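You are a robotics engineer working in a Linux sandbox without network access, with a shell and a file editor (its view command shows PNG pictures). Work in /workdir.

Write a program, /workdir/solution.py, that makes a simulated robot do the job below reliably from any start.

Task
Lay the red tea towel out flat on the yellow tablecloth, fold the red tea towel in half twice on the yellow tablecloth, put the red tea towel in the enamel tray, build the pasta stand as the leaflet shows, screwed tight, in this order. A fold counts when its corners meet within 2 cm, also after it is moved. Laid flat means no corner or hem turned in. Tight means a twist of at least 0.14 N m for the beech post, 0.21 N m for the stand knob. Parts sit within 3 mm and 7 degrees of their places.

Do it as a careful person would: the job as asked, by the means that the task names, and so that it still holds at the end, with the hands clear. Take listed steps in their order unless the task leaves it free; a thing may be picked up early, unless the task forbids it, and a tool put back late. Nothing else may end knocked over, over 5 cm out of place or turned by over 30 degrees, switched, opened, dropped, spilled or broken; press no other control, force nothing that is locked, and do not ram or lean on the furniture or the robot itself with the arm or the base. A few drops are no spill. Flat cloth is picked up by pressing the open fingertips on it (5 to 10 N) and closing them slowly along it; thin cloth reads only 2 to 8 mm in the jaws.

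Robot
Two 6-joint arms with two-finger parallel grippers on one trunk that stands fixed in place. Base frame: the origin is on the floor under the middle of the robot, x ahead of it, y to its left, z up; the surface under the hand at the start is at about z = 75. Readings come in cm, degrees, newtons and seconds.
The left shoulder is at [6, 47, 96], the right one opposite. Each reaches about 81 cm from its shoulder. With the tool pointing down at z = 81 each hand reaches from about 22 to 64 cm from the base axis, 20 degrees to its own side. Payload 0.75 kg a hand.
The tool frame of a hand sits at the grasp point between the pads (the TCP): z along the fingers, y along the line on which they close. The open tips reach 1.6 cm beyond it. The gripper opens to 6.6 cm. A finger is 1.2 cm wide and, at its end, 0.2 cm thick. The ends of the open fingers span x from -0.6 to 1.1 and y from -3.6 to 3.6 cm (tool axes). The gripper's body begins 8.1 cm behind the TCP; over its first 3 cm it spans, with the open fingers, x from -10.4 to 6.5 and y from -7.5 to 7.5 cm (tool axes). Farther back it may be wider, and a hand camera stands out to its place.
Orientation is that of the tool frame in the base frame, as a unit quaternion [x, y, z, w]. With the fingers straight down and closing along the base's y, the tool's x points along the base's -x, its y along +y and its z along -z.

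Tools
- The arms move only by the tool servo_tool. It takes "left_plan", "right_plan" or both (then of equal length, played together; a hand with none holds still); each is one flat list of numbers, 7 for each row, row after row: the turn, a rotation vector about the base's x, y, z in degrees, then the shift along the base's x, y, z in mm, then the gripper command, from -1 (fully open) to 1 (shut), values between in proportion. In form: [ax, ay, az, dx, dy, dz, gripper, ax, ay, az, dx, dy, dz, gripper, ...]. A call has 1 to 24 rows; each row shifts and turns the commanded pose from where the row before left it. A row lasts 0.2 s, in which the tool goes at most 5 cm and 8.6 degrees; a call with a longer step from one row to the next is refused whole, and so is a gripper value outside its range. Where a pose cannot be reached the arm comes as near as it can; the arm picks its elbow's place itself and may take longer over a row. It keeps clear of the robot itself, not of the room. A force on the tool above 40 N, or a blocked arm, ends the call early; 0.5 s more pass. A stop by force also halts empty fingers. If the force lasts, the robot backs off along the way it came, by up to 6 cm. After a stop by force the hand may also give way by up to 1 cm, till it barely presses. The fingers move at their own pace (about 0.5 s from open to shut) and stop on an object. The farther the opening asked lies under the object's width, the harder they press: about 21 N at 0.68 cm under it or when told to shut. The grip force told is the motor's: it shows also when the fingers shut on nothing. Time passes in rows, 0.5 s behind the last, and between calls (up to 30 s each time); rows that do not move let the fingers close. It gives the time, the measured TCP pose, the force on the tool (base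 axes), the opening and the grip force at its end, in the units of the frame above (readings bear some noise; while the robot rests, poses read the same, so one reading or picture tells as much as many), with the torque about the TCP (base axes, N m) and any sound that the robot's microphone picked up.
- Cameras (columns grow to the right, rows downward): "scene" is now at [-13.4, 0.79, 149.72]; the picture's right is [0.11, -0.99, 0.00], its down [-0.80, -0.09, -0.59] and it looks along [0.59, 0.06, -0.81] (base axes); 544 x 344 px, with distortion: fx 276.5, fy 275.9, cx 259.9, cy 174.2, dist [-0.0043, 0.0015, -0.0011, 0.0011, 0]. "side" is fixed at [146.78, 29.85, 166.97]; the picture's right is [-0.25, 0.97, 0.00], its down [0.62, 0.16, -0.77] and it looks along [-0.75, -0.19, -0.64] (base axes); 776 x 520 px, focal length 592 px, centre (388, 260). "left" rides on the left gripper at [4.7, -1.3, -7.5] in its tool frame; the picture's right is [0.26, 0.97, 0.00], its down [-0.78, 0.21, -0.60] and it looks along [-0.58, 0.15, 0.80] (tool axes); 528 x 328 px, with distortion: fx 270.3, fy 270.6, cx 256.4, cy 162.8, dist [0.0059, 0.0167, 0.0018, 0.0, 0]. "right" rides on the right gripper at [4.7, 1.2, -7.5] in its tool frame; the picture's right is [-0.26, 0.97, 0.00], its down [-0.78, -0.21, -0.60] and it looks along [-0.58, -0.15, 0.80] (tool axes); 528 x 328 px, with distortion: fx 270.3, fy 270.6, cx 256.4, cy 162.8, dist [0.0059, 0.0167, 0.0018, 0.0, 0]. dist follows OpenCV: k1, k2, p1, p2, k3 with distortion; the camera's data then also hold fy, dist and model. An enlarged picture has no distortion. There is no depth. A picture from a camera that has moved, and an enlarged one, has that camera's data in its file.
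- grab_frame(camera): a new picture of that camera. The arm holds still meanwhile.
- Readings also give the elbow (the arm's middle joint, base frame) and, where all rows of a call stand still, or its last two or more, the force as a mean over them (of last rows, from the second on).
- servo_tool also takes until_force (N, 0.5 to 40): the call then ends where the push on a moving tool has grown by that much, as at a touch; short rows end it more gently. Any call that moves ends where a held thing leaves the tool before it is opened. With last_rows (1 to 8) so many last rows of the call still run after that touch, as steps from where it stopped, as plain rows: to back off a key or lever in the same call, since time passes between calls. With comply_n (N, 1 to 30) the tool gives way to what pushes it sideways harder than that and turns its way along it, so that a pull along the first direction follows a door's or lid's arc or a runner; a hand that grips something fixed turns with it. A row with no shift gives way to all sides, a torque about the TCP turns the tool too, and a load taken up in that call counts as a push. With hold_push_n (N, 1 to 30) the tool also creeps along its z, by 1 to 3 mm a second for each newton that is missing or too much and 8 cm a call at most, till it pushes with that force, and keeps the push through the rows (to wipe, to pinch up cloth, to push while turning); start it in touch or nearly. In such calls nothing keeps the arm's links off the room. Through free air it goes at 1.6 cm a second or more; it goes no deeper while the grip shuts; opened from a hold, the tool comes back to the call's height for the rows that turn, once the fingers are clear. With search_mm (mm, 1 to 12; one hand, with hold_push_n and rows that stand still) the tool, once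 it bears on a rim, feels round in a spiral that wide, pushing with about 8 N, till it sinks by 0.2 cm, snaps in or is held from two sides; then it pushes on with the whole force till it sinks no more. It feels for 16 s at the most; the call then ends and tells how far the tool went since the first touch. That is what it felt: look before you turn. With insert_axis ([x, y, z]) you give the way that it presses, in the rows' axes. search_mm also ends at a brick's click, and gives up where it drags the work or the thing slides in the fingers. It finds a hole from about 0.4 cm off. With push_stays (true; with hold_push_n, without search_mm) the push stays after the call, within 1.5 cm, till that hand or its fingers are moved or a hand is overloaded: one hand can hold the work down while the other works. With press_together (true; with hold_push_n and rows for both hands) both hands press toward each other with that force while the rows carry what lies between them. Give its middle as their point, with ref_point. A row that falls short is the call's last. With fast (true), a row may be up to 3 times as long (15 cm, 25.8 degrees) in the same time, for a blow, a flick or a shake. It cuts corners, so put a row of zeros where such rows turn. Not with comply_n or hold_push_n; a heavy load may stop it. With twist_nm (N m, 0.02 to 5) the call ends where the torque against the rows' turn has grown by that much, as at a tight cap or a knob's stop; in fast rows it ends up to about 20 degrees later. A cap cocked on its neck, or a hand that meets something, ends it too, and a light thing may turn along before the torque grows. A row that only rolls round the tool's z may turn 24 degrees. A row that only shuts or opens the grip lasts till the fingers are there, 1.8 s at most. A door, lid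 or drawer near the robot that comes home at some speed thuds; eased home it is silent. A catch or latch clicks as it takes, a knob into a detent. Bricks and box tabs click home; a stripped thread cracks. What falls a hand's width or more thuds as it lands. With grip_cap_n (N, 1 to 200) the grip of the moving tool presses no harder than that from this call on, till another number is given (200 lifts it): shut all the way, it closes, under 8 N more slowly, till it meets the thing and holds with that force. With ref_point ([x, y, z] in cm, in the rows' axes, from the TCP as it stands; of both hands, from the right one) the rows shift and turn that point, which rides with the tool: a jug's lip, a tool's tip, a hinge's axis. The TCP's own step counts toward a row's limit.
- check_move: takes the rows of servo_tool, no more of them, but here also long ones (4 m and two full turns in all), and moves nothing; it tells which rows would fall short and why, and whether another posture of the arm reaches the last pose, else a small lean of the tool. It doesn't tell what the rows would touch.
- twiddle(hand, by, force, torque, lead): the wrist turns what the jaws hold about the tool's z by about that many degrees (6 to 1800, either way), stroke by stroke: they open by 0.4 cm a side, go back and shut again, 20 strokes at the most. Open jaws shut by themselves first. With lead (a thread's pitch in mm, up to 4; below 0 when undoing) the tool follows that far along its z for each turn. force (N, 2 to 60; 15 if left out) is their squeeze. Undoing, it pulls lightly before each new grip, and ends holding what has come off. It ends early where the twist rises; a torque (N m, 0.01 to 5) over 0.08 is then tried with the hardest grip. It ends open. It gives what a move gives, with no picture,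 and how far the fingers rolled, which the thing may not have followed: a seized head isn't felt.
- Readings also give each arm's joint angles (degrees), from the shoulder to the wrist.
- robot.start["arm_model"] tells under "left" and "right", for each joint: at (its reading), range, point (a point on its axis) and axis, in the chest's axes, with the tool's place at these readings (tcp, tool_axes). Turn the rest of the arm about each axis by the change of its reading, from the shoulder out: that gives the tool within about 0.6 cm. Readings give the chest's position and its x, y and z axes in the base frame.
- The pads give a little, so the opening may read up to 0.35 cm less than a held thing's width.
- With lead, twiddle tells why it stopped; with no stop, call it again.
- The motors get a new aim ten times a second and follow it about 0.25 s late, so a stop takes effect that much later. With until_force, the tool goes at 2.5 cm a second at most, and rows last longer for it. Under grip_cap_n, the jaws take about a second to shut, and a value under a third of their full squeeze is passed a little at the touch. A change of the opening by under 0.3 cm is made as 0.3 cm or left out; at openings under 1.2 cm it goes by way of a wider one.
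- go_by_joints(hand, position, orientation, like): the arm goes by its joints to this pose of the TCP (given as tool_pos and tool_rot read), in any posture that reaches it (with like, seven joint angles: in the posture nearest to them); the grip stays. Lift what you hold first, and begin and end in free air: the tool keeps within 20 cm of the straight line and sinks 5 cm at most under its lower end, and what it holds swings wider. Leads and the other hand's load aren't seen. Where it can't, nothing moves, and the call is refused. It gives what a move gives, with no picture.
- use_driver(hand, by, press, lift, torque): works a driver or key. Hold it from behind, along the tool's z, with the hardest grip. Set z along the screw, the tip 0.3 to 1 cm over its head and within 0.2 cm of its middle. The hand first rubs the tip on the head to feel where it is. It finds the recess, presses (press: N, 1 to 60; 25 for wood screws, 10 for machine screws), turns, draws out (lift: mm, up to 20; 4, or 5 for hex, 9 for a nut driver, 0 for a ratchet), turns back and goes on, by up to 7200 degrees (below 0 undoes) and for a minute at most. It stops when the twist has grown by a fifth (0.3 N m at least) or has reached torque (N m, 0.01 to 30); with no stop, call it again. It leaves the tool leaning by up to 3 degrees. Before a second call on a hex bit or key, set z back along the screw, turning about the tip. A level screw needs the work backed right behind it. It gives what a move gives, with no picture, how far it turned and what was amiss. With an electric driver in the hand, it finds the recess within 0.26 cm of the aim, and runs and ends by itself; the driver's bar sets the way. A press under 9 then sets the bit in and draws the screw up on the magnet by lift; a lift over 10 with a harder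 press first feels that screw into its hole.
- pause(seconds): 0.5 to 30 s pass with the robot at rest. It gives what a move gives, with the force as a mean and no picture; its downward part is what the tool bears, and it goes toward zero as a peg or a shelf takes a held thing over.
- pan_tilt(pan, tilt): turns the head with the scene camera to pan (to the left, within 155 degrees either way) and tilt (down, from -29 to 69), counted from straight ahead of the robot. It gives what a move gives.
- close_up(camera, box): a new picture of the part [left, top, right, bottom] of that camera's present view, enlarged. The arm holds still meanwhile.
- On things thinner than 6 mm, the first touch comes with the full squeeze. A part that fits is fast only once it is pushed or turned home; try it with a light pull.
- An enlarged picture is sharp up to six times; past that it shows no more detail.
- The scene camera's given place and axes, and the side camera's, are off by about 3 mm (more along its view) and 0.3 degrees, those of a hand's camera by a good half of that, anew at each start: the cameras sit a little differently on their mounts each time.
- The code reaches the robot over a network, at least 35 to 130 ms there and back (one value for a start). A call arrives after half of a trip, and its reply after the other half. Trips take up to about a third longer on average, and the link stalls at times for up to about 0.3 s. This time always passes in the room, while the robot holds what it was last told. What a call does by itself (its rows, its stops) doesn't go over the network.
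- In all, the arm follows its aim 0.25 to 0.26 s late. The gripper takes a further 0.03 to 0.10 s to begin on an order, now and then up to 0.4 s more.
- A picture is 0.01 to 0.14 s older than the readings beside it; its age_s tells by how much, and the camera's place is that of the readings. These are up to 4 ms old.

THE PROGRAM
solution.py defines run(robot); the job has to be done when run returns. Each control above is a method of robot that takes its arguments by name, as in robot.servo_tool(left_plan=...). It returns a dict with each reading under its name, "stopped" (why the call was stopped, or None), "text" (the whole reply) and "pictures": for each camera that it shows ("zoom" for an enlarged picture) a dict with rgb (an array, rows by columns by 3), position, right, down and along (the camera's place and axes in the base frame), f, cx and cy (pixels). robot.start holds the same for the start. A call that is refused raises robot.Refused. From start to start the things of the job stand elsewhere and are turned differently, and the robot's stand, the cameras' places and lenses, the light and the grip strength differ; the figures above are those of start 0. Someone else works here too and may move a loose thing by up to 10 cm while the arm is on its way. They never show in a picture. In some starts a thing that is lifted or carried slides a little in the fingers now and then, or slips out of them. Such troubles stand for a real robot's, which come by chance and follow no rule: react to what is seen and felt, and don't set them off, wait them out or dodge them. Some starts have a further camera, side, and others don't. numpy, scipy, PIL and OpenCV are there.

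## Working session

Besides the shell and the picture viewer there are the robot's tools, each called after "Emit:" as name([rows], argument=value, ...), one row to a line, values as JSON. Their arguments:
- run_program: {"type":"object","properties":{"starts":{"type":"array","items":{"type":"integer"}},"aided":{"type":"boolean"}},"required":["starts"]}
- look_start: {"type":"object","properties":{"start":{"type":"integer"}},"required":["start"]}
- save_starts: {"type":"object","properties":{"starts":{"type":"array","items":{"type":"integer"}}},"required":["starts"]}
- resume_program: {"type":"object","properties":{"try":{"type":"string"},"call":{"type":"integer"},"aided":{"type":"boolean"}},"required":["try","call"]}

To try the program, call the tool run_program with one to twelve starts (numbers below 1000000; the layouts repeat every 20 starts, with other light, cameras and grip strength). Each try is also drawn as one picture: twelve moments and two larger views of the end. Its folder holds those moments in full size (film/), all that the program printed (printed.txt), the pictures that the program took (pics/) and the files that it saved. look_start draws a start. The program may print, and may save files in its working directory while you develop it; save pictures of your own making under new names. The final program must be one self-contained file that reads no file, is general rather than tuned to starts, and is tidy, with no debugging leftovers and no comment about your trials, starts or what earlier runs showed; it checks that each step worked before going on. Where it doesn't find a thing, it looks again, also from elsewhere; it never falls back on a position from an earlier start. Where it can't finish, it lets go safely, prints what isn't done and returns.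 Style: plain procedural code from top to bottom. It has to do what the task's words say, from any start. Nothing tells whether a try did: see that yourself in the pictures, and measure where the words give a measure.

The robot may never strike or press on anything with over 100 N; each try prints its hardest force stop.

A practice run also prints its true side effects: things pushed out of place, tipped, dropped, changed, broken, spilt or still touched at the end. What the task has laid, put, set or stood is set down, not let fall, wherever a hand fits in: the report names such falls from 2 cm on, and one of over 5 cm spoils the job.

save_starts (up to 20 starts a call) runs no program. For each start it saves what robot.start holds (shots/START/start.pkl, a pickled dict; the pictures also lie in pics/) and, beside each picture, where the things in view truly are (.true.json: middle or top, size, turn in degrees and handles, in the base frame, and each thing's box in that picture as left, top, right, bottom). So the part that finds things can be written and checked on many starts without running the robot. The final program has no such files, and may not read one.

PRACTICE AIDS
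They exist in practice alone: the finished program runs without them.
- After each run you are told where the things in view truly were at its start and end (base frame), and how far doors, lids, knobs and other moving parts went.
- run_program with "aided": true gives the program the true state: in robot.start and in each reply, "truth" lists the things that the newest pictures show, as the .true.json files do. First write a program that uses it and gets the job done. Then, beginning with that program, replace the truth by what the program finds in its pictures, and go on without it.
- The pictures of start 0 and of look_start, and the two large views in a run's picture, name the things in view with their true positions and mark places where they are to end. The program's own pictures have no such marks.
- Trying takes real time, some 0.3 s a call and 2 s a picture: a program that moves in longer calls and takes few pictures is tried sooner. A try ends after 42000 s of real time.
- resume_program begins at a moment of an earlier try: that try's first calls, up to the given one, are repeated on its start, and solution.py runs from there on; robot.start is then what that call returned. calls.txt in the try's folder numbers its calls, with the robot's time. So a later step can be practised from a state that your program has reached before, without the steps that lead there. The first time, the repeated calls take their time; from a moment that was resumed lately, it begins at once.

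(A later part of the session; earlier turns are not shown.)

Emit:
run_program(starts=[340,341,342,343,344,345,346,352,353,354,357,358], aided=true)

```text
start 340: the program ran to its end; ended at 703 s after 398 calls; force stops 0; side effects: none; picture: runs/165_start340/film.png
truly, at the start (base frame, cm): red tea towel middle [46.5, 27.3, 76.0], its own corners [[29.7, 34.5, 75.1], [28.4, 21.3, 75.1], [63.8, 21.8, 75.1], [61.5, 36.3, 75.1]], 51% lying open; yellow tablecloth top [58.6, 16.1, 75.0], turned -90.0 degrees; towel tray top [39.6, 48.6, 75.4], turned -75.0 degrees; marble foot middle [50.1, 3.1, 77.6], turned -90.0 degrees; walnut hub middle [34.6, 5.1, 77.0], turned -90.0 degrees; brass washer middle [49.1, -12.9, 76.9], turned -90.0 degrees; drying rod middle [36.1, -2.4, 77.1], turned -90.0 degrees; drying rod middle [36.1, -6.2, 77.1], turned -90.0 degrees; drying rod middle [36.1, -10.0, 77.1], turned -90.0 degrees; drying rod middle [36.1, -13.8, 77.1], turned -90.0 degrees; drying rod middle [36.1, -17.6, 77.1], turned -90.0 degrees; drying rod middle [36.1, -21.4, 77.1], turned -90.0 degrees; drying rod middle [36.1, -25.3, 77.1], turned -90.0 degrees; drying rod middle [36.1, -29.0, 77.1], turned -90.0 degrees; beech post middle [55.6, -17.8, 77.7], turned 0.0 degrees; stand knob middle [49.1, -20.9, 77.4], turned -90.0 degrees
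truly, at the end (base frame, cm): red tea towel middle [38.5, 49.7, 75.9], its own corners [[46.1, 58.1, 76.4], [46.1, 58.1, 75.5], [45.4, 58.0, 75.7], [44.3, 59.1, 75.9]], 27% lying open; yellow tablecloth top [58.6, 16.1, 75.0], turned -90.0 degrees; towel tray top [39.4, 48.4, 75.4], turned -75.0 degrees; marble foot middle [50.1, 3.1, 77.6], turned -90.0 degrees; walnut hub middle [34.8, 5.1, 77.0], turned -90.0 degrees; brass washer middle [49.1, -12.9, 76.9], turned -90.0 degrees; drying rod middle [36.1, -2.4, 77.1], turned -90.0 degrees; drying rod middle [36.1, -6.2, 77.1], turned -90.0 degrees; drying rod middle [36.1, -10.0, 77.1], turned -90.0 degrees; drying rod middle [36.1, -13.8, 77.1], turned -90.0 degrees; drying rod middle [36.1, -17.6, 77.1], turned -90.0 degrees; drying rod middle [36.1, -21.4, 77.1], turned -90.0 degrees; drying rod middle [36.1, -25.2, 77.1], turned -90.0 degrees; drying rod middle [36.1, -29.0, 77.1], turned -90.0 degrees; beech post middle [55.6, -17.8, 77.7], turned 0.0 degrees; stand knob middle [49.1, -20.9, 77.4], turned -90.0 degrees
Trying again: the towel does not lie flat.
The folded towel is in the tray and the pasta stand is built.

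start 341: the program ran to its end; ended at 747 s after 412 calls; force stops 0; side effects: none; picture: runs/165_start341/film.png
truly, at the start (base frame, cm): red tea towel middle [44.4, 25.1, 75.9], its own corners [[26.8, 29.2, 75.1], [27.8, 15.8, 75.1], [62.3, 22.8, 75.1], [57.6, 36.5, 75.1]], 52% lying open; yellow tablecloth top [58.6, 16.1, 75.0], turned -90.0 degrees; towel tray top [38.9, 52.2, 75.4], turned -88.0 degrees; marble foot middle [50.1, 3.1, 77.6], turned -90.0 degrees; walnut hub middle [34.6, 5.1, 77.0], turned -90.0 degrees; brass washer middle [49.1, -12.9, 76.9], turned -90.0 degrees; drying rod middle [36.1, -2.4, 77.1], turned -90.0 degrees; drying rod middle [36.1, -6.2, 77.1], turned -90.0 degrees; drying rod middle [36.1, -10.0, 77.1], turned -90.0 degrees; drying rod middle [36.1, -13.8, 77.1], turned -90.0 degrees; drying rod middle [36.1, -17.6, 77.1], turned -90.0 degrees; drying rod middle [36.1, -21.4, 77.1], turned -90.0 degrees; drying rod middle [36.1, -25.2, 77.1], turned -90.0 degrees; drying rod middle [36.1, -29.0, 77.1], turned -90.0 degrees; beech post middle [55.6, -17.8, 77.7], turned 0.0 degrees; stand knob middle [49.1, -20.9, 77.4], turned -90.0 degrees
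truly, at the end (base frame, cm): red tea towel middle [37.5, 53.5, 75.8], its own corners [[46.4, 59.9, 76.8], [46.1, 60.6, 75.6], [45.9, 60.2, 75.8], [45.3, 61.1, 75.8]], 27% lying open; yellow tablecloth top [58.6, 16.1, 75.0], turned -90.0 degrees; towel tray top [38.6, 51.8, 75.4], turned -88.0 degrees; marble foot middle [50.1, 3.1, 77.6], turned -90.0 degrees; walnut hub middle [34.6, 5.1, 77.0], turned -90.0 degrees; brass washer middle [49.1, -12.9, 76.9], turned -90.0 degrees; drying rod middle [36.1, -2.4, 77.1], turned -90.0 degrees; drying rod middle [36.1, -6.2, 77.1], turned -90.0 degrees; drying rod middle [36.1, -10.0, 77.1], turned -90.0 degrees; drying rod middle [36.1, -13.8, 77.1], turned -90.0 degrees; drying rod middle [36.1, -17.6, 77.1], turned -90.0 degrees; drying rod middle [36.1, -21.4, 77.1], turned -90.0 degrees; drying rod middle [36.1, -25.2, 77.1], turned -90.0 degrees; drying rod middle [36.1, -29.0, 77.1], turned -90.0 degrees; beech post middle [55.6, -17.8, 77.7], turned 0.0 degrees; stand knob middle [49.1, -20.9, 77.4], turned -90.0 degrees
Trying again: the tray did not come along.
Trying again: the towel does not lie flat.
The folded towel is in the tray and the pasta stand is built.

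start 342: the program ran to its end; ended at 578 s after 315 calls; force stops 0; side effects: none; picture: runs/165_start342/film.png
truly, at the start (base frame, cm): red tea towel middle [39.4, 23.3, 76.2], its own corners [[22.1, 29.7, 75.1], [22.0, 16.5, 75.1], [56.8, 18.7, 75.1], [54.0, 33.0, 75.1]], 48% lying open; yellow tablecloth top [58.6, 16.1, 75.0], turned -90.0 degrees; towel tray top [41.1, 51.1, 75.4], turned -90.0 degrees; marble foot middle [50.1, 3.1, 77.6], turned -90.0 degrees; walnut hub middle [34.6, 5.1, 77.0], turned -90.0 degrees; brass washer middle [49.1, -12.9, 76.9], turned -90.0 degrees; drying rod middle [36.1, -2.4, 77.1], turned -90.0 degrees; drying rod middle [36.1, -6.2, 77.1], turned -90.0 degrees; drying rod middle [36.1, -10.0, 77.1], turned -90.0 degrees; drying rod middle [36.1, -13.8, 77.1], turned -90.0 degrees; drying rod middle [36.1, -17.6, 77.1], turned -90.0 degrees; drying rod middle [36.1, -21.4, 77.1], turned -90.0 degrees; drying rod middle [36.1, -25.2, 77.1], turned -90.0 degrees; drying rod middle [36.1, -29.0, 77.1], turned -90.0 degrees; beech post middle [55.6, -17.8, 77.7], turned 0.0 degrees; stand knob middle [49.1, -20.9, 77.4], turned -90.0 degrees
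truly, at the end (base frame, cm): red tea towel middle [36.5, 22.0, 75.6], its own corners [[47.6, 22.5, 75.1], [28.9, 31.1, 75.1], [29.3, 31.2, 75.3], [27.1, 29.8, 75.4]], 30% lying open; yellow tablecloth top [58.6, 16.1, 75.0], turned -90.0 degrees; towel tray top [40.8, 50.5, 75.4], turned -91.0 degrees; marble foot middle [50.1, 3.1, 77.6], turned -90.0 degrees; walnut hub middle [34.6, 5.1, 77.0], turned -90.0 degrees; brass washer middle [49.1, -12.9, 76.9], turned -90.0 degrees; drying rod middle [36.1, -2.4, 77.1], turned -90.0 degrees; drying rod middle [36.1, -6.2, 77.1], turned -90.0 degrees; drying rod middle [36.1, -10.0, 77.1], turned -90.0 degrees; drying rod middle [36.1, -13.8, 77.1], turned -90.0 degrees; drying rod middle [36.1, -17.6, 77.1], turned -90.0 degrees; drying rod middle [36.1, -21.4, 77.1], turned -90.0 degrees; drying rod middle [36.1, -25.2, 77.1], turned -90.0 degrees; drying rod middle [36.1, -29.0, 77.1], turned -90.0 degrees; beech post middle [55.6, -17.8, 77.7], turned 0.0 degrees; stand knob middle [49.1, -20.9, 77.4], turned -90.0 degrees
Gave up laying the towel flat, folding it twice and putting it in the tray, because the towel is not folded evenly.
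Not done: laying the towel flat, folding it twice and putting it in the tray.

start 343: the program ran to its end; ended at 695 s after 395 calls; force stops 0; side effects: none; picture: runs/165_start343/film.png
truly, at the start (base frame, cm): red tea towel middle [46.3, 26.5, 75.9], its own corners [[29.9, 33.9, 75.1], [28.1, 20.8, 75.1], [63.4, 20.1, 75.1], [61.7, 34.9, 75.1]], 51% lying open; yellow tablecloth top [58.6, 16.1, 75.0], turned -90.0 degrees; towel tray top [41.3, 52.3, 75.4], turned -93.0 degrees; marble foot middle [50.1, 3.1, 77.6], turned -90.0 degrees; walnut hub middle [34.6, 5.1, 77.0], turned -90.0 degrees; brass washer middle [49.1, -12.9, 76.9], turned -90.0 degrees; drying rod middle [36.1, -2.4, 77.1], turned -90.0 degrees; drying rod middle [36.1, -6.2, 77.1], turned -90.0 degrees; drying rod middle [36.1, -10.0, 77.1], turned -90.0 degrees; drying rod middle [36.1, -13.8, 77.1], turned -90.0 degrees; drying rod middle [36.1, -17.6, 77.1], turned -90.0 degrees; drying rod middle [36.1, -21.4, 77.1], turned -90.0 degrees; drying rod middle [36.1, -25.2, 77.1], turned -90.0 degrees; drying rod middle [36.1, -29.0, 77.1], turned -90.0 degrees; beech post middle [55.6, -17.8, 77.7], turned 0.0 degrees; stand knob middle [49.1, -20.9, 77.4], turned -90.0 degrees
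truly, at the end (base frame, cm): red tea towel middle [40.2, 54.2, 75.8], its own corners [[49.8, 59.7, 76.6], [49.6, 60.5, 75.7], [49.0, 60.4, 76.3], [48.4, 60.6, 77.3]], 26% lying open; yellow tablecloth top [58.6, 16.1, 75.0], turned -90.0 degrees; towel tray top [41.5, 51.6, 75.4], turned -94.0 degrees; marble foot middle [50.1, 3.1, 77.6], turned -90.0 degrees; walnut hub middle [34.6, 5.1, 77.0], turned -90.0 degrees; brass washer middle [49.1, -12.9, 76.9], turned -90.0 degrees; drying rod middle [36.1, -2.4, 77.1], turned -90.0 degrees; drying rod middle [36.1, -6.2, 77.1], turned -90.0 degrees; drying rod middle [36.1, -10.0, 77.1], turned -90.0 degrees; drying rod middle [36.1, -13.8, 77.1], turned -90.0 degrees; drying rod middle [36.1, -17.6, 77.1], turned -90.0 degrees; drying rod middle [36.1, -21.4, 77.1], turned -90.0 degrees; drying rod middle [36.1, -25.2, 77.1], turned -90.0 degrees; drying rod middle [36.1, -29.0, 77.1], turned -90.0 degrees; beech post middle [55.6, -17.8, 77.7], turned 0.0 degrees; stand knob middle [49.1, -20.9, 77.4], turned -90.0 degrees
Trying again: the towel does not lie flat.
The folded towel is in the tray and the pasta stand is built.

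start 344: the program ran to its end; ended at 678 s after 370 calls; force stops 0; side effects: none; picture: runs/165_start344/film.png
truly, at the start (base frame, cm): red tea towel middle [41.8, 24.1, 75.9], its own corners [[25.4, 31.3, 75.1], [23.8, 18.0, 75.1], [59.0, 18.5, 75.1], [56.8, 32.9, 75.1]], 52% lying open; yellow tablecloth top [58.6, 16.1, 75.0], turned -90.0 degrees; towel tray top [40.9, 46.1, 75.4], turned -87.0 degrees; marble foot middle [50.1, 3.1, 77.6], turned -90.0 degrees; walnut hub middle [34.6, 5.1, 77.0], turned -90.0 degrees; brass washer middle [49.1, -12.9, 76.9], turned -90.0 degrees; drying rod middle [36.1, -2.4, 77.1], turned -90.0 degrees; drying rod middle [36.1, -6.2, 77.1], turned -90.0 degrees; drying rod middle [36.1, -10.0, 77.1], turned -90.0 degrees; drying rod middle [36.1, -13.8, 77.1], turned -90.0 degrees; drying rod middle [36.1, -17.6, 77.1], turned -90.0 degrees; drying rod middle [36.1, -21.4, 77.1], turned -90.0 degrees; drying rod middle [36.1, -25.2, 77.1], turned -90.0 degrees; drying rod middle [36.1, -29.0, 77.1], turned -90.0 degrees; beech post middle [55.6, -17.8, 77.7], turned 0.0 degrees; stand knob middle [49.1, -20.9, 77.4], turned -90.0 degrees
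truly, at the end (base frame, cm): red tea towel middle [39.2, 47.5, 75.8], its own corners [[48.0, 54.2, 76.7], [47.6, 54.8, 75.5], [47.2, 54.9, 76.2], [46.6, 54.9, 77.0]], 27% lying open; yellow tablecloth top [58.6, 16.1, 75.0], turned -90.0 degrees; towel tray top [41.2, 45.2, 75.4], turned -87.0 degrees; marble foot middle [50.1, 3.1, 77.6], turned -90.0 degrees; walnut hub middle [34.6, 5.1, 77.0], turned -90.0 degrees; brass washer middle [49.1, -12.9, 76.9], turned -90.0 degrees; drying rod middle [36.1, -2.4, 77.1], turned -90.0 degrees; drying rod middle [36.1, -6.2, 77.1], turned -90.0 degrees; drying rod middle [36.1, -10.0, 77.1], turned -90.0 degrees; drying rod middle [36.1, -13.8, 77.1], turned -90.0 degrees; drying rod middle [36.1, -17.6, 77.1], turned -90.0 degrees; drying rod middle [36.1, -21.4, 77.1], turned -90.0 degrees; drying rod middle [36.1, -25.2, 77.1], turned -90.0 degrees; drying rod middle [36.1, -29.0, 77.1], turned -90.0 degrees; beech post middle [55.6, -17.8, 77.7], turned 0.0 degrees; stand knob middle [49.1, -20.9, 77.4], turned -90.0 degrees
The folded towel is in the tray and the pasta stand is built.

start 345: the program ran to its end; ended at 611 s after 325 calls; force stops 0; side effects: none; picture: runs/165_start345/film.png
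truly, at the start (base frame, cm): red tea towel middle [47.1, 25.1, 76.2], its own corners [[30.8, 33.2, 75.1], [29.1, 20.2, 75.1], [63.6, 18.9, 75.1], [62.8, 33.0, 75.1]], 48% lying open; yellow tablecloth top [58.6, 16.1, 75.0], turned -90.0 degrees; towel tray top [40.6, 48.4, 75.4], turned -86.0 degrees; marble foot middle [50.1, 3.1, 77.6], turned -90.0 degrees; walnut hub middle [34.6, 5.1, 77.0], turned -90.0 degrees; brass washer middle [49.1, -12.9, 76.9], turned -90.0 degrees; drying rod middle [36.1, -2.4, 77.1], turned -90.0 degrees; drying rod middle [36.1, -6.2, 77.1], turned -90.0 degrees; drying rod middle [36.1, -10.0, 77.1], turned -90.0 degrees; drying rod middle [36.1, -13.8, 77.1], turned -90.0 degrees; drying rod middle [36.1, -17.6, 77.1], turned -90.0 degrees; drying rod middle [36.1, -21.4, 77.1], turned -90.0 degrees; drying rod middle [36.1, -25.2, 77.1], turned -90.0 degrees; drying rod middle [36.1, -29.0, 77.1], turned -90.0 degrees; beech post middle [55.6, -17.8, 77.7], turned 0.0 degrees; stand knob middle [49.1, -20.9, 77.4], turned -90.0 degrees
truly, at the end (base frame, cm): red tea towel middle [38.8, 50.5, 75.8], its own corners [[47.5, 56.7, 76.0], [47.6, 57.6, 75.5], [47.4, 57.4, 75.7], [47.1, 57.8, 75.8]], 27% lying open; yellow tablecloth top [58.6, 16.1, 75.0], turned -90.0 degrees; towel tray top [40.5, 48.4, 75.4], turned -86.0 degrees; marble foot middle [50.1, 3.1, 77.6], turned -90.0 degrees; walnut hub middle [34.6, 5.1, 77.0], turned -90.0 degrees; brass washer middle [49.1, -12.9, 76.9], turned -90.0 degrees; drying rod middle [36.1, -2.5, 77.1], turned -90.0 degrees; drying rod middle [36.1, -6.3, 77.1], turned -90.0 degrees; drying rod middle [36.1, -10.1, 77.1], turned -90.0 degrees; drying rod middle [36.1,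 -13.9, 77.1], turned -90.0 degrees; drying rod middle [36.1, -17.7, 77.1], turned -90.0 degrees; drying rod middle [36.1, -21.5, 77.1], turned -90.0 degrees; drying rod middle [36.1, -25.3, 77.1], turned -90.0 degrees; drying rod middle [36.1, -29.1, 77.1], turned -90.0 degrees; beech post middle [55.6, -17.8, 77.7], turned 0.0 degrees; stand knob middle [49.1, -20.9, 77.4], turned -90.0 degrees
Trying again: the towel slipped from a hand.
The folded towel is in the tray and the pasta stand is built.

start 346: the program ran to its end; ended at 697 s after 365 calls; force stops 0; side effects: none; picture: runs/165_start346/film.png
truly, at the start (base frame, cm): red tea towel middle [46.7, 21.2, 75.9], its own corners [[29.3, 26.4, 75.1], [29.5, 13.0, 75.1], [64.4, 17.7, 75.1], [60.4, 31.8, 75.1]], 51% lying open; yellow tablecloth top [58.6, 11.1, 75.0], turned -90.0 degrees; towel tray top [41.5, 43.1, 75.4], turned -89.0 degrees; marble foot middle [50.1, -1.9, 77.6], turned -90.0 degrees; walnut hub middle [34.6, 0.1, 77.0], turned -90.0 degrees; brass washer middle [49.1, -17.9, 76.9], turned -90.0 degrees; drying rod middle [36.1, -7.4, 77.1], turned -90.0 degrees; drying rod middle [36.1, -11.2, 77.1], turned -90.0 degrees; drying rod middle [36.1, -15.0, 77.1], turned -90.0 degrees; drying rod middle [36.1, -18.8, 77.1], turned -90.0 degrees; drying rod middle [36.1, -22.6, 77.1], turned -90.0 degrees; drying rod middle [36.1, -26.4, 77.1], turned -90.0 degrees; drying rod middle [36.1, -30.2, 77.1], turned -90.0 degrees; drying rod middle [36.1, -34.0, 77.1], turned -90.0 degrees; beech post middle [55.6, -22.8, 77.7], turned 0.0 degrees; stand knob middle [49.1, -25.9, 77.4], turned -90.0 degrees
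truly, at the end (base frame, cm): red tea towel middle [41.0, 44.7, 75.8], its own corners [[50.1, 50.8, 76.8], [50.0, 51.3, 75.5], [49.7, 50.9, 75.7], [49.2, 51.7, 76.3]], 26% lying open; yellow tablecloth top [58.6, 11.1, 75.0], turned -90.0 degrees; towel tray top [41.5, 43.2, 75.4], turned -89.0 degrees; marble foot middle [50.1, -1.9, 77.6], turned -90.0 degrees; walnut hub middle [34.6, 0.1, 77.0], turned -90.0 degrees; brass washer middle [49.1, -17.9, 76.9], turned -90.0 degrees; drying rod middle [36.1, -7.4, 77.1], turned -90.0 degrees; drying rod middle [36.1, -11.2, 77.1], turned -90.0 degrees; drying rod middle [36.1, -15.0, 77.1], turned -90.0 degrees; drying rod middle [36.1, -18.8, 77.1], turned -90.0 degrees; drying rod middle [36.1, -22.6, 77.1], turned -90.0 degrees; drying rod middle [36.1, -26.4, 77.1], turned -90.0 degrees; drying rod middle [36.1, -30.2, 77.1], turned -90.0 degrees; drying rod middle [36.1, -34.0, 77.1], turned -90.0 degrees; beech post middle [55.6, -22.8, 77.7], turned 0.0 degrees; stand knob middle [49.1, -25.9, 77.4], turned -90.0 degrees
Trying again: the towel does not lie flat.
The folded towel is in the tray and the pasta stand is built.

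start 352: the program ran to its end; ended at 735 s after 413 calls; force stops 0; side effects: none; picture: runs/165_start352/film.png
truly, at the start (base frame, cm): red tea towel middle [41.4, 25.3, 75.9], its own corners [[23.9, 29.8, 75.1], [24.5, 16.4, 75.1], [59.3, 22.5, 75.1], [54.8, 36.4, 75.1]], 51% lying open; yellow tablecloth top [58.6, 16.1, 75.0], turned -90.0 degrees; towel tray top [39.7, 45.4, 75.4], turned -90.0 degrees; marble foot middle [50.1, 3.1, 77.6], turned -90.0 degrees; walnut hub middle [34.6, 5.1, 77.0], turned -90.0 degrees; brass washer middle [49.1, -12.9, 76.9], turned -90.0 degrees; drying rod middle [36.1, -2.4, 77.1], turned -90.0 degrees; drying rod middle [36.1, -6.2, 77.1], turned -90.0 degrees; drying rod middle [36.1, -10.0, 77.1], turned -90.0 degrees; drying rod middle [36.1, -13.8, 77.1], turned -90.0 degrees; drying rod middle [36.1, -17.6, 77.1], turned -90.0 degrees; drying rod middle [36.1, -21.4, 77.1], turned -90.0 degrees; drying rod middle [36.1, -25.2, 77.1], turned -90.0 degrees; drying rod middle [36.1, -29.0, 77.1], turned -90.0 degrees; beech post middle [55.6, -17.8, 77.7], turned 0.0 degrees; stand knob middle [49.1, -20.9, 77.4], turned -90.0 degrees
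truly, at the end (base frame, cm): red tea towel middle [38.9, 46.9, 75.9], its own corners [[47.4, 52.4, 77.5], [48.4, 53.6, 75.5], [48.2, 53.4, 75.7], [46.4, 54.1, 75.8]], 27% lying open; yellow tablecloth top [58.6, 16.1, 75.0], turned -90.0 degrees; towel tray top [39.7, 45.0, 75.4], turned -90.0 degrees; marble foot middle [50.1, 3.1, 77.6], turned -90.0 degrees; walnut hub middle [34.6, 5.1, 77.0], turned -90.0 degrees; brass washer middle [49.1, -12.9, 76.9], turned -90.0 degrees; drying rod middle [36.1, -2.4, 77.1], turned -90.0 degrees; drying rod middle [36.1, -6.2, 77.1], turned -90.0 degrees; drying rod middle [36.1, -10.0, 77.1], turned -90.0 degrees; drying rod middle [36.1, -13.8, 77.1], turned -90.0 degrees; drying rod middle [36.1, -17.6, 77.1], turned -90.0 degrees; drying rod middle [36.1, -21.4, 77.1], turned -90.0 degrees; drying rod middle [36.1, -25.2, 77.1], turned -90.0 degrees; drying rod middle [36.1, -29.0, 77.1], turned -90.0 degrees; beech post middle [55.6, -17.8, 77.7], turned 0.0 degrees; stand knob middle [49.1, -20.9, 77.4], turned -90.0 degrees
Trying again: the towel does not lie flat.
The folded towel is in the tray and the pasta stand is built.

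start 353: the program ran to its end; ended at 832 s after 476 calls; force stops 0; side effects: none; picture: runs/165_start353/film.png
truly, at the start (base frame, cm): red tea towel middle [41.7, 27.0, 76.1], its own corners [[24.7, 33.5, 75.1], [24.1, 20.6, 75.1], [59.2, 22.1, 75.1], [56.5, 36.4, 75.1]], 49% lying open; yellow tablecloth top [58.6, 16.1, 75.0], turned -90.0 degrees; towel tray top [40.6, 49.4, 75.4], turned -82.0 degrees; marble foot middle [50.1, 3.1, 77.6], turned -90.0 degrees; walnut hub middle [34.6, 5.1, 77.0], turned -90.0 degrees; brass washer middle [49.1, -12.9, 76.9], turned -90.0 degrees; drying rod middle [36.1, -2.4, 77.1], turned -90.0 degrees; drying rod middle [36.1, -6.2, 77.1], turned -90.0 degrees; drying rod middle [36.1, -10.0, 77.1], turned -90.0 degrees; drying rod middle [36.1, -13.8, 77.1], turned -90.0 degrees; drying rod middle [36.1, -17.6, 77.1], turned -90.0 degrees; drying rod middle [36.1, -21.4, 77.1], turned -90.0 degrees; drying rod middle [36.1, -25.2, 77.1], turned -90.0 degrees; drying rod middle [36.1, -29.0, 77.1], turned -90.0 degrees; beech post middle [55.6, -17.8, 77.7], turned 0.0 degrees; stand knob middle [49.1, -20.9, 77.4], turned -90.0 degrees
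truly, at the end (base frame, cm): red tea towel middle [39.2, 50.5, 75.8], its own corners [[47.1, 57.7, 76.4], [47.5, 58.5, 76.2], [47.1, 58.5, 76.2], [45.5, 58.9, 76.4]], 28% lying open; yellow tablecloth top [58.6, 16.1, 75.0], turned -90.0 degrees; towel tray top [40.8, 48.8, 75.4], turned -82.0 degrees; marble foot middle [50.1, 3.1, 77.6], turned -90.0 degrees; walnut hub middle [34.6, 5.1, 77.0], turned -90.0 degrees; brass washer middle [49.1, -12.9, 76.9], turned -90.0 degrees; drying rod middle [36.1, -2.4, 77.1], turned -90.0 degrees; drying rod middle [36.1, -6.2, 77.1], turned -90.0 degrees; drying rod middle [36.1, -10.0, 77.1], turned -90.0 degrees; drying rod middle [36.1, -13.8, 77.1], turned -90.0 degrees; drying rod middle [36.1, -17.6, 77.1], turned -90.0 degrees; drying rod middle [36.1, -21.4, 77.1], turned -90.0 degrees; drying rod middle [36.1, -25.2, 77.1], turned -90.0 degrees; drying rod middle [36.1, -29.0, 77.1], turned -90.0 degrees; beech post middle [55.6, -17.8, 77.7], turned 0.0 degrees; stand knob middle [49.1, -20.9, 77.4], turned -90.0 degrees
Trying again: the towel does not lie flat.
Trying again: the towel does not lie flat.
The folded towel is in the tray and the pasta stand is built.

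start 354: the program ran to its end; ended at 571 s after 321 calls; force stops 0; side effects: none; picture: runs/165_start354/film.png
truly, at the start (base frame, cm): red tea towel middle [43.2, 25.0, 76.0], its own corners [[26.9, 33.0, 75.1], [24.8, 19.8, 75.1], [60.1, 18.1, 75.1], [58.8, 32.9, 75.1]], 51% lying open; yellow tablecloth top [58.6, 16.1, 75.0], turned -90.0 degrees; towel tray top [36.7, 45.5, 75.4], turned -89.0 degrees; marble foot middle [50.1, 3.1, 77.6], turned -90.0 degrees; walnut hub middle [34.6, 5.1, 77.0], turned -90.0 degrees; brass washer middle [49.1, -12.9, 76.9], turned -90.0 degrees; drying rod middle [36.1, -2.4, 77.1], turned -90.0 degrees; drying rod middle [36.1, -6.2, 77.1], turned -90.0 degrees; drying rod middle [36.1, -10.0, 77.1], turned -90.0 degrees; drying rod middle [36.1, -13.8, 77.1], turned -90.0 degrees; drying rod middle [36.1, -17.6, 77.1], turned -90.0 degrees; drying rod middle [36.1, -21.4, 77.1], turned -90.0 degrees; drying rod middle [36.1, -25.3, 77.1], turned -90.0 degrees; drying rod middle [36.1, -29.0, 77.1], turned -90.0 degrees; beech post middle [55.6, -17.8, 77.7], turned 0.0 degrees; stand knob middle [49.1, -20.9, 77.4], turned -90.0 degrees
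truly, at the end (base frame, cm): red tea towel middle [34.7, 47.1, 75.8], its own corners [[43.4, 53.4, 76.2], [43.9, 54.4, 75.6], [43.5, 54.2, 75.8], [42.3, 54.4, 75.9]], 28% lying open; yellow tablecloth top [58.6, 16.1, 75.0], turned -90.0 degrees; towel tray top [36.9, 45.0, 75.4], turned -89.0 degrees; marble foot middle [50.1, 3.1, 77.6], turned -90.0 degrees; walnut hub middle [34.6, 5.1, 77.0], turned -90.0 degrees; brass washer middle [49.1, -12.9, 76.9], turned -90.0 degrees; drying rod middle [36.1, -2.5, 77.1], turned -90.0 degrees; drying rod middle [36.1, -6.3, 77.1], turned -90.0 degrees; drying rod middle [36.1, -10.1, 77.1], turned -90.0 degrees; drying rod middle [36.1, -13.9, 77.1], turned -90.0 degrees; drying rod middle [36.1, -17.7, 77.1], turned -90.0 degrees; drying rod middle [36.1, -21.5, 77.1], turned -90.0 degrees; drying rod middle [36.1, -25.3, 77.1], turned -90.0 degrees; drying rod middle [36.1, -29.1, 77.1], turned -90.0 degrees; beech post middle [55.6, -17.8, 77.7], turned 0.0 degrees; stand knob middle [49.1, -20.9, 77.4], turned -90.0 degrees
The folded towel is in the tray and the pasta stand is built.

start 357: the program ran to its end; ended at 655 s after 356 calls; force stops 0; side effects: none; picture: runs/165_start357/film.png
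truly, at the start (base frame, cm): red tea towel middle [39.3, 22.4, 76.1], its own corners [[22.5, 29.3, 75.1], [21.6, 16.4, 75.1], [56.5, 17.0, 75.1], [54.3, 31.4, 75.1]], 48% lying open; yellow tablecloth top [58.6, 11.1, 75.0], turned -90.0 degrees; towel tray top [40.9, 42.7, 75.4], turned -98.0 degrees; marble foot middle [50.1, -1.9, 77.6], turned -90.0 degrees; walnut hub middle [34.6, 0.1, 77.0], turned -90.0 degrees; brass washer middle [49.1, -17.9, 76.9], turned -90.0 degrees; drying rod middle [36.1, -7.4, 77.1], turned -90.0 degrees; drying rod middle [36.1, -11.2, 77.1], turned -90.0 degrees; drying rod middle [36.1, -15.0, 77.1], turned -90.0 degrees; drying rod middle [36.1, -18.8, 77.1], turned -90.0 degrees; drying rod middle [36.1, -22.6, 77.1], turned -90.0 degrees; drying rod middle [36.1, -26.4, 77.1], turned -90.0 degrees; drying rod middle [36.1, -30.2, 77.1], turned -90.0 degrees; drying rod middle [36.1, -34.0, 77.1], turned -90.0 degrees; beech post middle [55.6, -22.8, 77.7], turned 0.0 degrees; stand knob middle [49.1, -25.9, 77.4], turned -90.0 degrees
truly, at the end (base frame, cm): red tea towel middle [40.4, 43.9, 75.8], its own corners [[50.3, 48.2, 76.5], [50.2, 49.3, 75.5], [50.2, 48.9, 76.0], [49.5, 49.2, 76.3]], 27% lying open; yellow tablecloth top [58.6, 11.1, 75.0], turned -90.0 degrees; towel tray top [41.5, 41.9, 75.4], turned -98.0 degrees; marble foot middle [50.1, -1.9, 77.6], turned -90.0 degrees; walnut hub middle [34.6, 0.1, 77.0], turned -90.0 degrees; brass washer middle [49.1, -17.9, 76.9], turned -90.0 degrees; drying rod middle [36.1, -7.4, 77.1], turned -90.0 degrees; drying rod middle [36.1, -11.2, 77.1], turned -90.0 degrees; drying rod middle [36.1, -15.0, 77.1], turned -90.0 degrees; drying rod middle [36.1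, -18.8, 77.1], turned -90.0 degrees; drying rod middle [36.1, -22.6, 77.1], turned -90.0 degrees; drying rod middle [36.1, -26.4, 77.1], turned -90.0 degrees; drying rod middle [36.1, -30.2, 77.1], turned -90.0 degrees; drying rod middle [36.1, -34.0, 77.1], turned -90.0 degrees; beech post middle [55.6, -22.8, 77.7], turned 0.0 degrees; stand knob middle [49.1, -25.9, 77.4], turned -90.0 degrees
Trying again: the tray did not come along.
The folded towel is in the tray and the pasta stand is built.

start 358: the program ran to its end; ended at 811 s after 442 calls; force stops 0; side effects: none; picture: runs/165_start358/film.png
truly, at the start (base frame, cm): red tea towel middle [46.9, 29.4, 75.9], its own corners [[29.9, 34.6, 75.1], [29.6, 21.4, 75.1], [64.5, 25.8, 75.1], [61.0, 39.7, 75.1]], 52% lying open; yellow tablecloth top [58.6, 21.1, 75.0], turned -90.0 degrees; towel tray top [41.8, 56.5, 75.4], turned -95.0 degrees; marble foot middle [50.1, 8.1, 77.6], turned -90.0 degrees; walnut hub middle [34.6, 10.1, 77.0], turned -90.0 degrees; brass washer middle [49.1, -7.9, 76.9], turned -90.0 degrees; drying rod middle [36.1, 2.6, 77.1], turned -90.0 degrees; drying rod middle [36.1, -1.2, 77.1], turned -90.0 degrees; drying rod middle [36.1, -5.0, 77.1], turned -90.0 degrees; drying rod middle [36.1, -8.8, 77.1], turned -90.0 degrees; drying rod middle [36.1, -12.6, 77.1], turned -90.0 degrees; drying rod middle [36.1, -16.4, 77.1], turned -90.0 degrees; drying rod middle [36.1, -20.2, 77.1], turned -90.0 degrees; drying rod middle [36.1, -24.0, 77.1], turned -90.0 degrees; beech post middle [55.6, -12.8, 77.7], turned 0.0 degrees; stand knob middle [49.1, -15.9, 77.4], turned -90.0 degrees
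truly, at the end (base frame, cm): red tea towel middle [40.3, 58.1, 75.9], its own corners [[49.8, 63.1, 76.0], [50.2, 64.9, 75.7], [49.5, 64.6, 76.5], [48.5, 64.6, 76.5]], 28% lying open; yellow tablecloth top [58.6, 21.1, 75.0], turned -90.0 degrees; towel tray top [41.9, 56.1, 75.4], turned -95.0 degrees; marble foot middle [50.0, 3.9, 77.6], turned -89.0 degrees; walnut hub middle [34.4, 5.6, 77.0], turned -89.0 degrees; brass washer middle [49.2, -12.1, 76.9], turned -89.0 degrees; drying rod middle [36.1, -1.9, 77.1], turned -89.0 degrees; drying rod middle [36.1, -5.7, 77.1], turned -89.0 degrees; drying rod middle [36.2, -9.5, 77.1], turned -89.0 degrees; drying rod middle [36.2, -13.3, 77.1], turned -89.0 degrees; drying rod middle [36.3, -17.1, 77.1], turned -89.0 degrees; drying rod middle [36.4, -20.9, 77.1], turned -89.0 degrees; drying rod middle [36.4, -24.7, 77.1], turned -89.0 degrees; drying rod middle [36.5, -28.5, 77.1], turned -89.0 degrees; beech post middle [55.8, -16.9, 77.7], turned 1.0 degrees; stand knob middle [49.4, -20.1, 77.4], turned -89.0 degrees
Trying again: the towel does not lie flat.
Trying again: the towel does not lie flat.
The folded towel is in the tray and the pasta stand is built.
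```

```bash
cd /workdir && cat build.py && cat mk.sh && wc -l src/*.py && du -sh runs
```

```text
import sys,zlib,base64,pickle,os,ast,collections
# build.py [exp [checkpoint.pkl]]; without arguments the final, stripped program
parts=['core','vision','parts','cloth','towel','stand','main']
s=''.join(open(f'src/{p}.py').read() for p in parts if os.path.exists(f'src/{p}.py'))
names=[n for b in ast.parse(s).body for n in ([b.name] if hasattr(b,'name') else [x.id for t in b.targets for x in ast.walk(t) if isinstance(x,ast.Name)] if isinstance(b,ast.Assign) else [])]
dup=[n for n,c in collections.Counter(names).items() if c>1]; assert not dup,dup
DEBUG=set('log hs sz sv tp tw errs text text2 checkpoint peek keep dump'.split())
def strip(s):
    lines=s.split('\n'); drop=set(); kept=set()
    for n in ast.walk(ast.parse(s)):
        if isinstance(n,ast.stmt):
            dbg=isinstance(n,ast.Expr) and isinstance(n.value,ast.Call) and getattr(n.value.func,'id','') in DEBUG or ast.unparse(n)=="S['span'] = span"
            if dbg:
                drop|=set(range(n.lineno,n.end_lineno+1))
                for c in ast.walk(n):
                    if isinstance(c,ast.Call) and getattr(c.func,'id','') in ('call','look','move','shift','follow','grip','roll'): print('ACTION in debug line',n.lineno,lines[n.lineno-1])
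            else: kept.add(n.lineno)
    assert not drop&kept,[lines[k-1] for k in drop&kept]
    s='\n'.join(l for k,l in enumerate(lines,1) if k not in drop)
    left=[n.lineno for n in ast.walk(ast.parse(s)) if isinstance(n,ast.Call) and getattr(n.func,'id','') in DEBUG]
    assert not left,[s.split('\n')[k-1] for k in left]
    return s
if len(sys.argv)>1:
    st=''
    if len(sys.argv)>2:
        raw=open(sys.argv[2],'rb').read();st=base64.b64encode(zlib.compress(raw)).decode();print('call',pickle.loads(raw)['calls'])
    s+=open('src/dev.py').read()+f'STATE={st!r}\n'+open(f'src/{sys.argv[1]}.py').read()
else: s=strip(s); print(s.count('\n'),'lines')
open('solution.py','w').write(s);compile(s,'solution.py','exec')
#!/bin/sh
# mk.sh EXP [cp]: x.py + exp
cat src/x.py src/$1.py > src/_e.py && python3 build.py _e ${2:-runs/011_start0/cp_cal.pkl}
    94 src/_e.py
   171 src/cloth.py
   432 src/core.py
    58 src/dev.py
    34 src/e1.py
    30 src/e10.py
    36 src/e11.py
    31 src/e12.py
    25 src/e13.py
    21 src/e14.py
    37 src/e15.py
    42 src/e16.py
    22 src/e17.py
    49 src/e18.py
    43 src/e19.py
    28 src/e2.py
    27 src/e20.py
    26 src/e21.py
     5 src/e22.py
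    14 src/e23.py
     7 src/e24.py
     9 src/e25.py
     5 src/e26.py
    17 src/e27.py
     8 src/e28.py
    11 src/e29.py
    33 src/e3.py
    15 src/e30.py
    16 src/e31.py
     6 src/e32.py
    20 src/e33.py
     8 src/e34.py
    15 src/e35.py
     4 src/e36.py
     7 src/e37.py
    71 src/e38.py
    12 src/e39.py
    40 src/e4.py
     5 src/e40.py
    11 src/e41.py
     8 src/e42.py
    15 src/e43.py
     4 src/e44.py
     7 src/e45.py
     8 src/e46.py
     6 src/e47.py
    18 src/e48.py
    24 src/e49.py
    71 src/e5.py
    26 src/e50.py
    23 src/e51.py
    34 src/e52.py
    19 src/e53.py
     8 src/e54.py
     8 src/e55.py
     9 src/e56.py
    18 src/e57.py
    15 src/e58.py
    56 src/e6.py
    24 src/e7.py
    23 src/e8.py
    25 src/e9.py
    35 src/exp1.py
    26 src/exp2.py
    41 src/main.py
   225 src/parts.py
    13 src/s1.py
     5 src/s10.py
     8 src/s2.py
    27 src/s3.py
     8 src/s4.py
    16 src/s5.py
    14 src/s6.py
    44 src/s7.py
    11 src/s8.py
    10 src/s9.py
   707 src/stand.py
     5 src/t1.py
    15 src/t2.py
    29 src/t3.py
    26 src/t4.py
    27 src/t5.py
    20 src/t6.py
    19 src/t7.py
    22 src/t8.py
   864 src/towel.py
   355 src/vision.py
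    72 src/x.py
  4638 total
6.1G	runs
```

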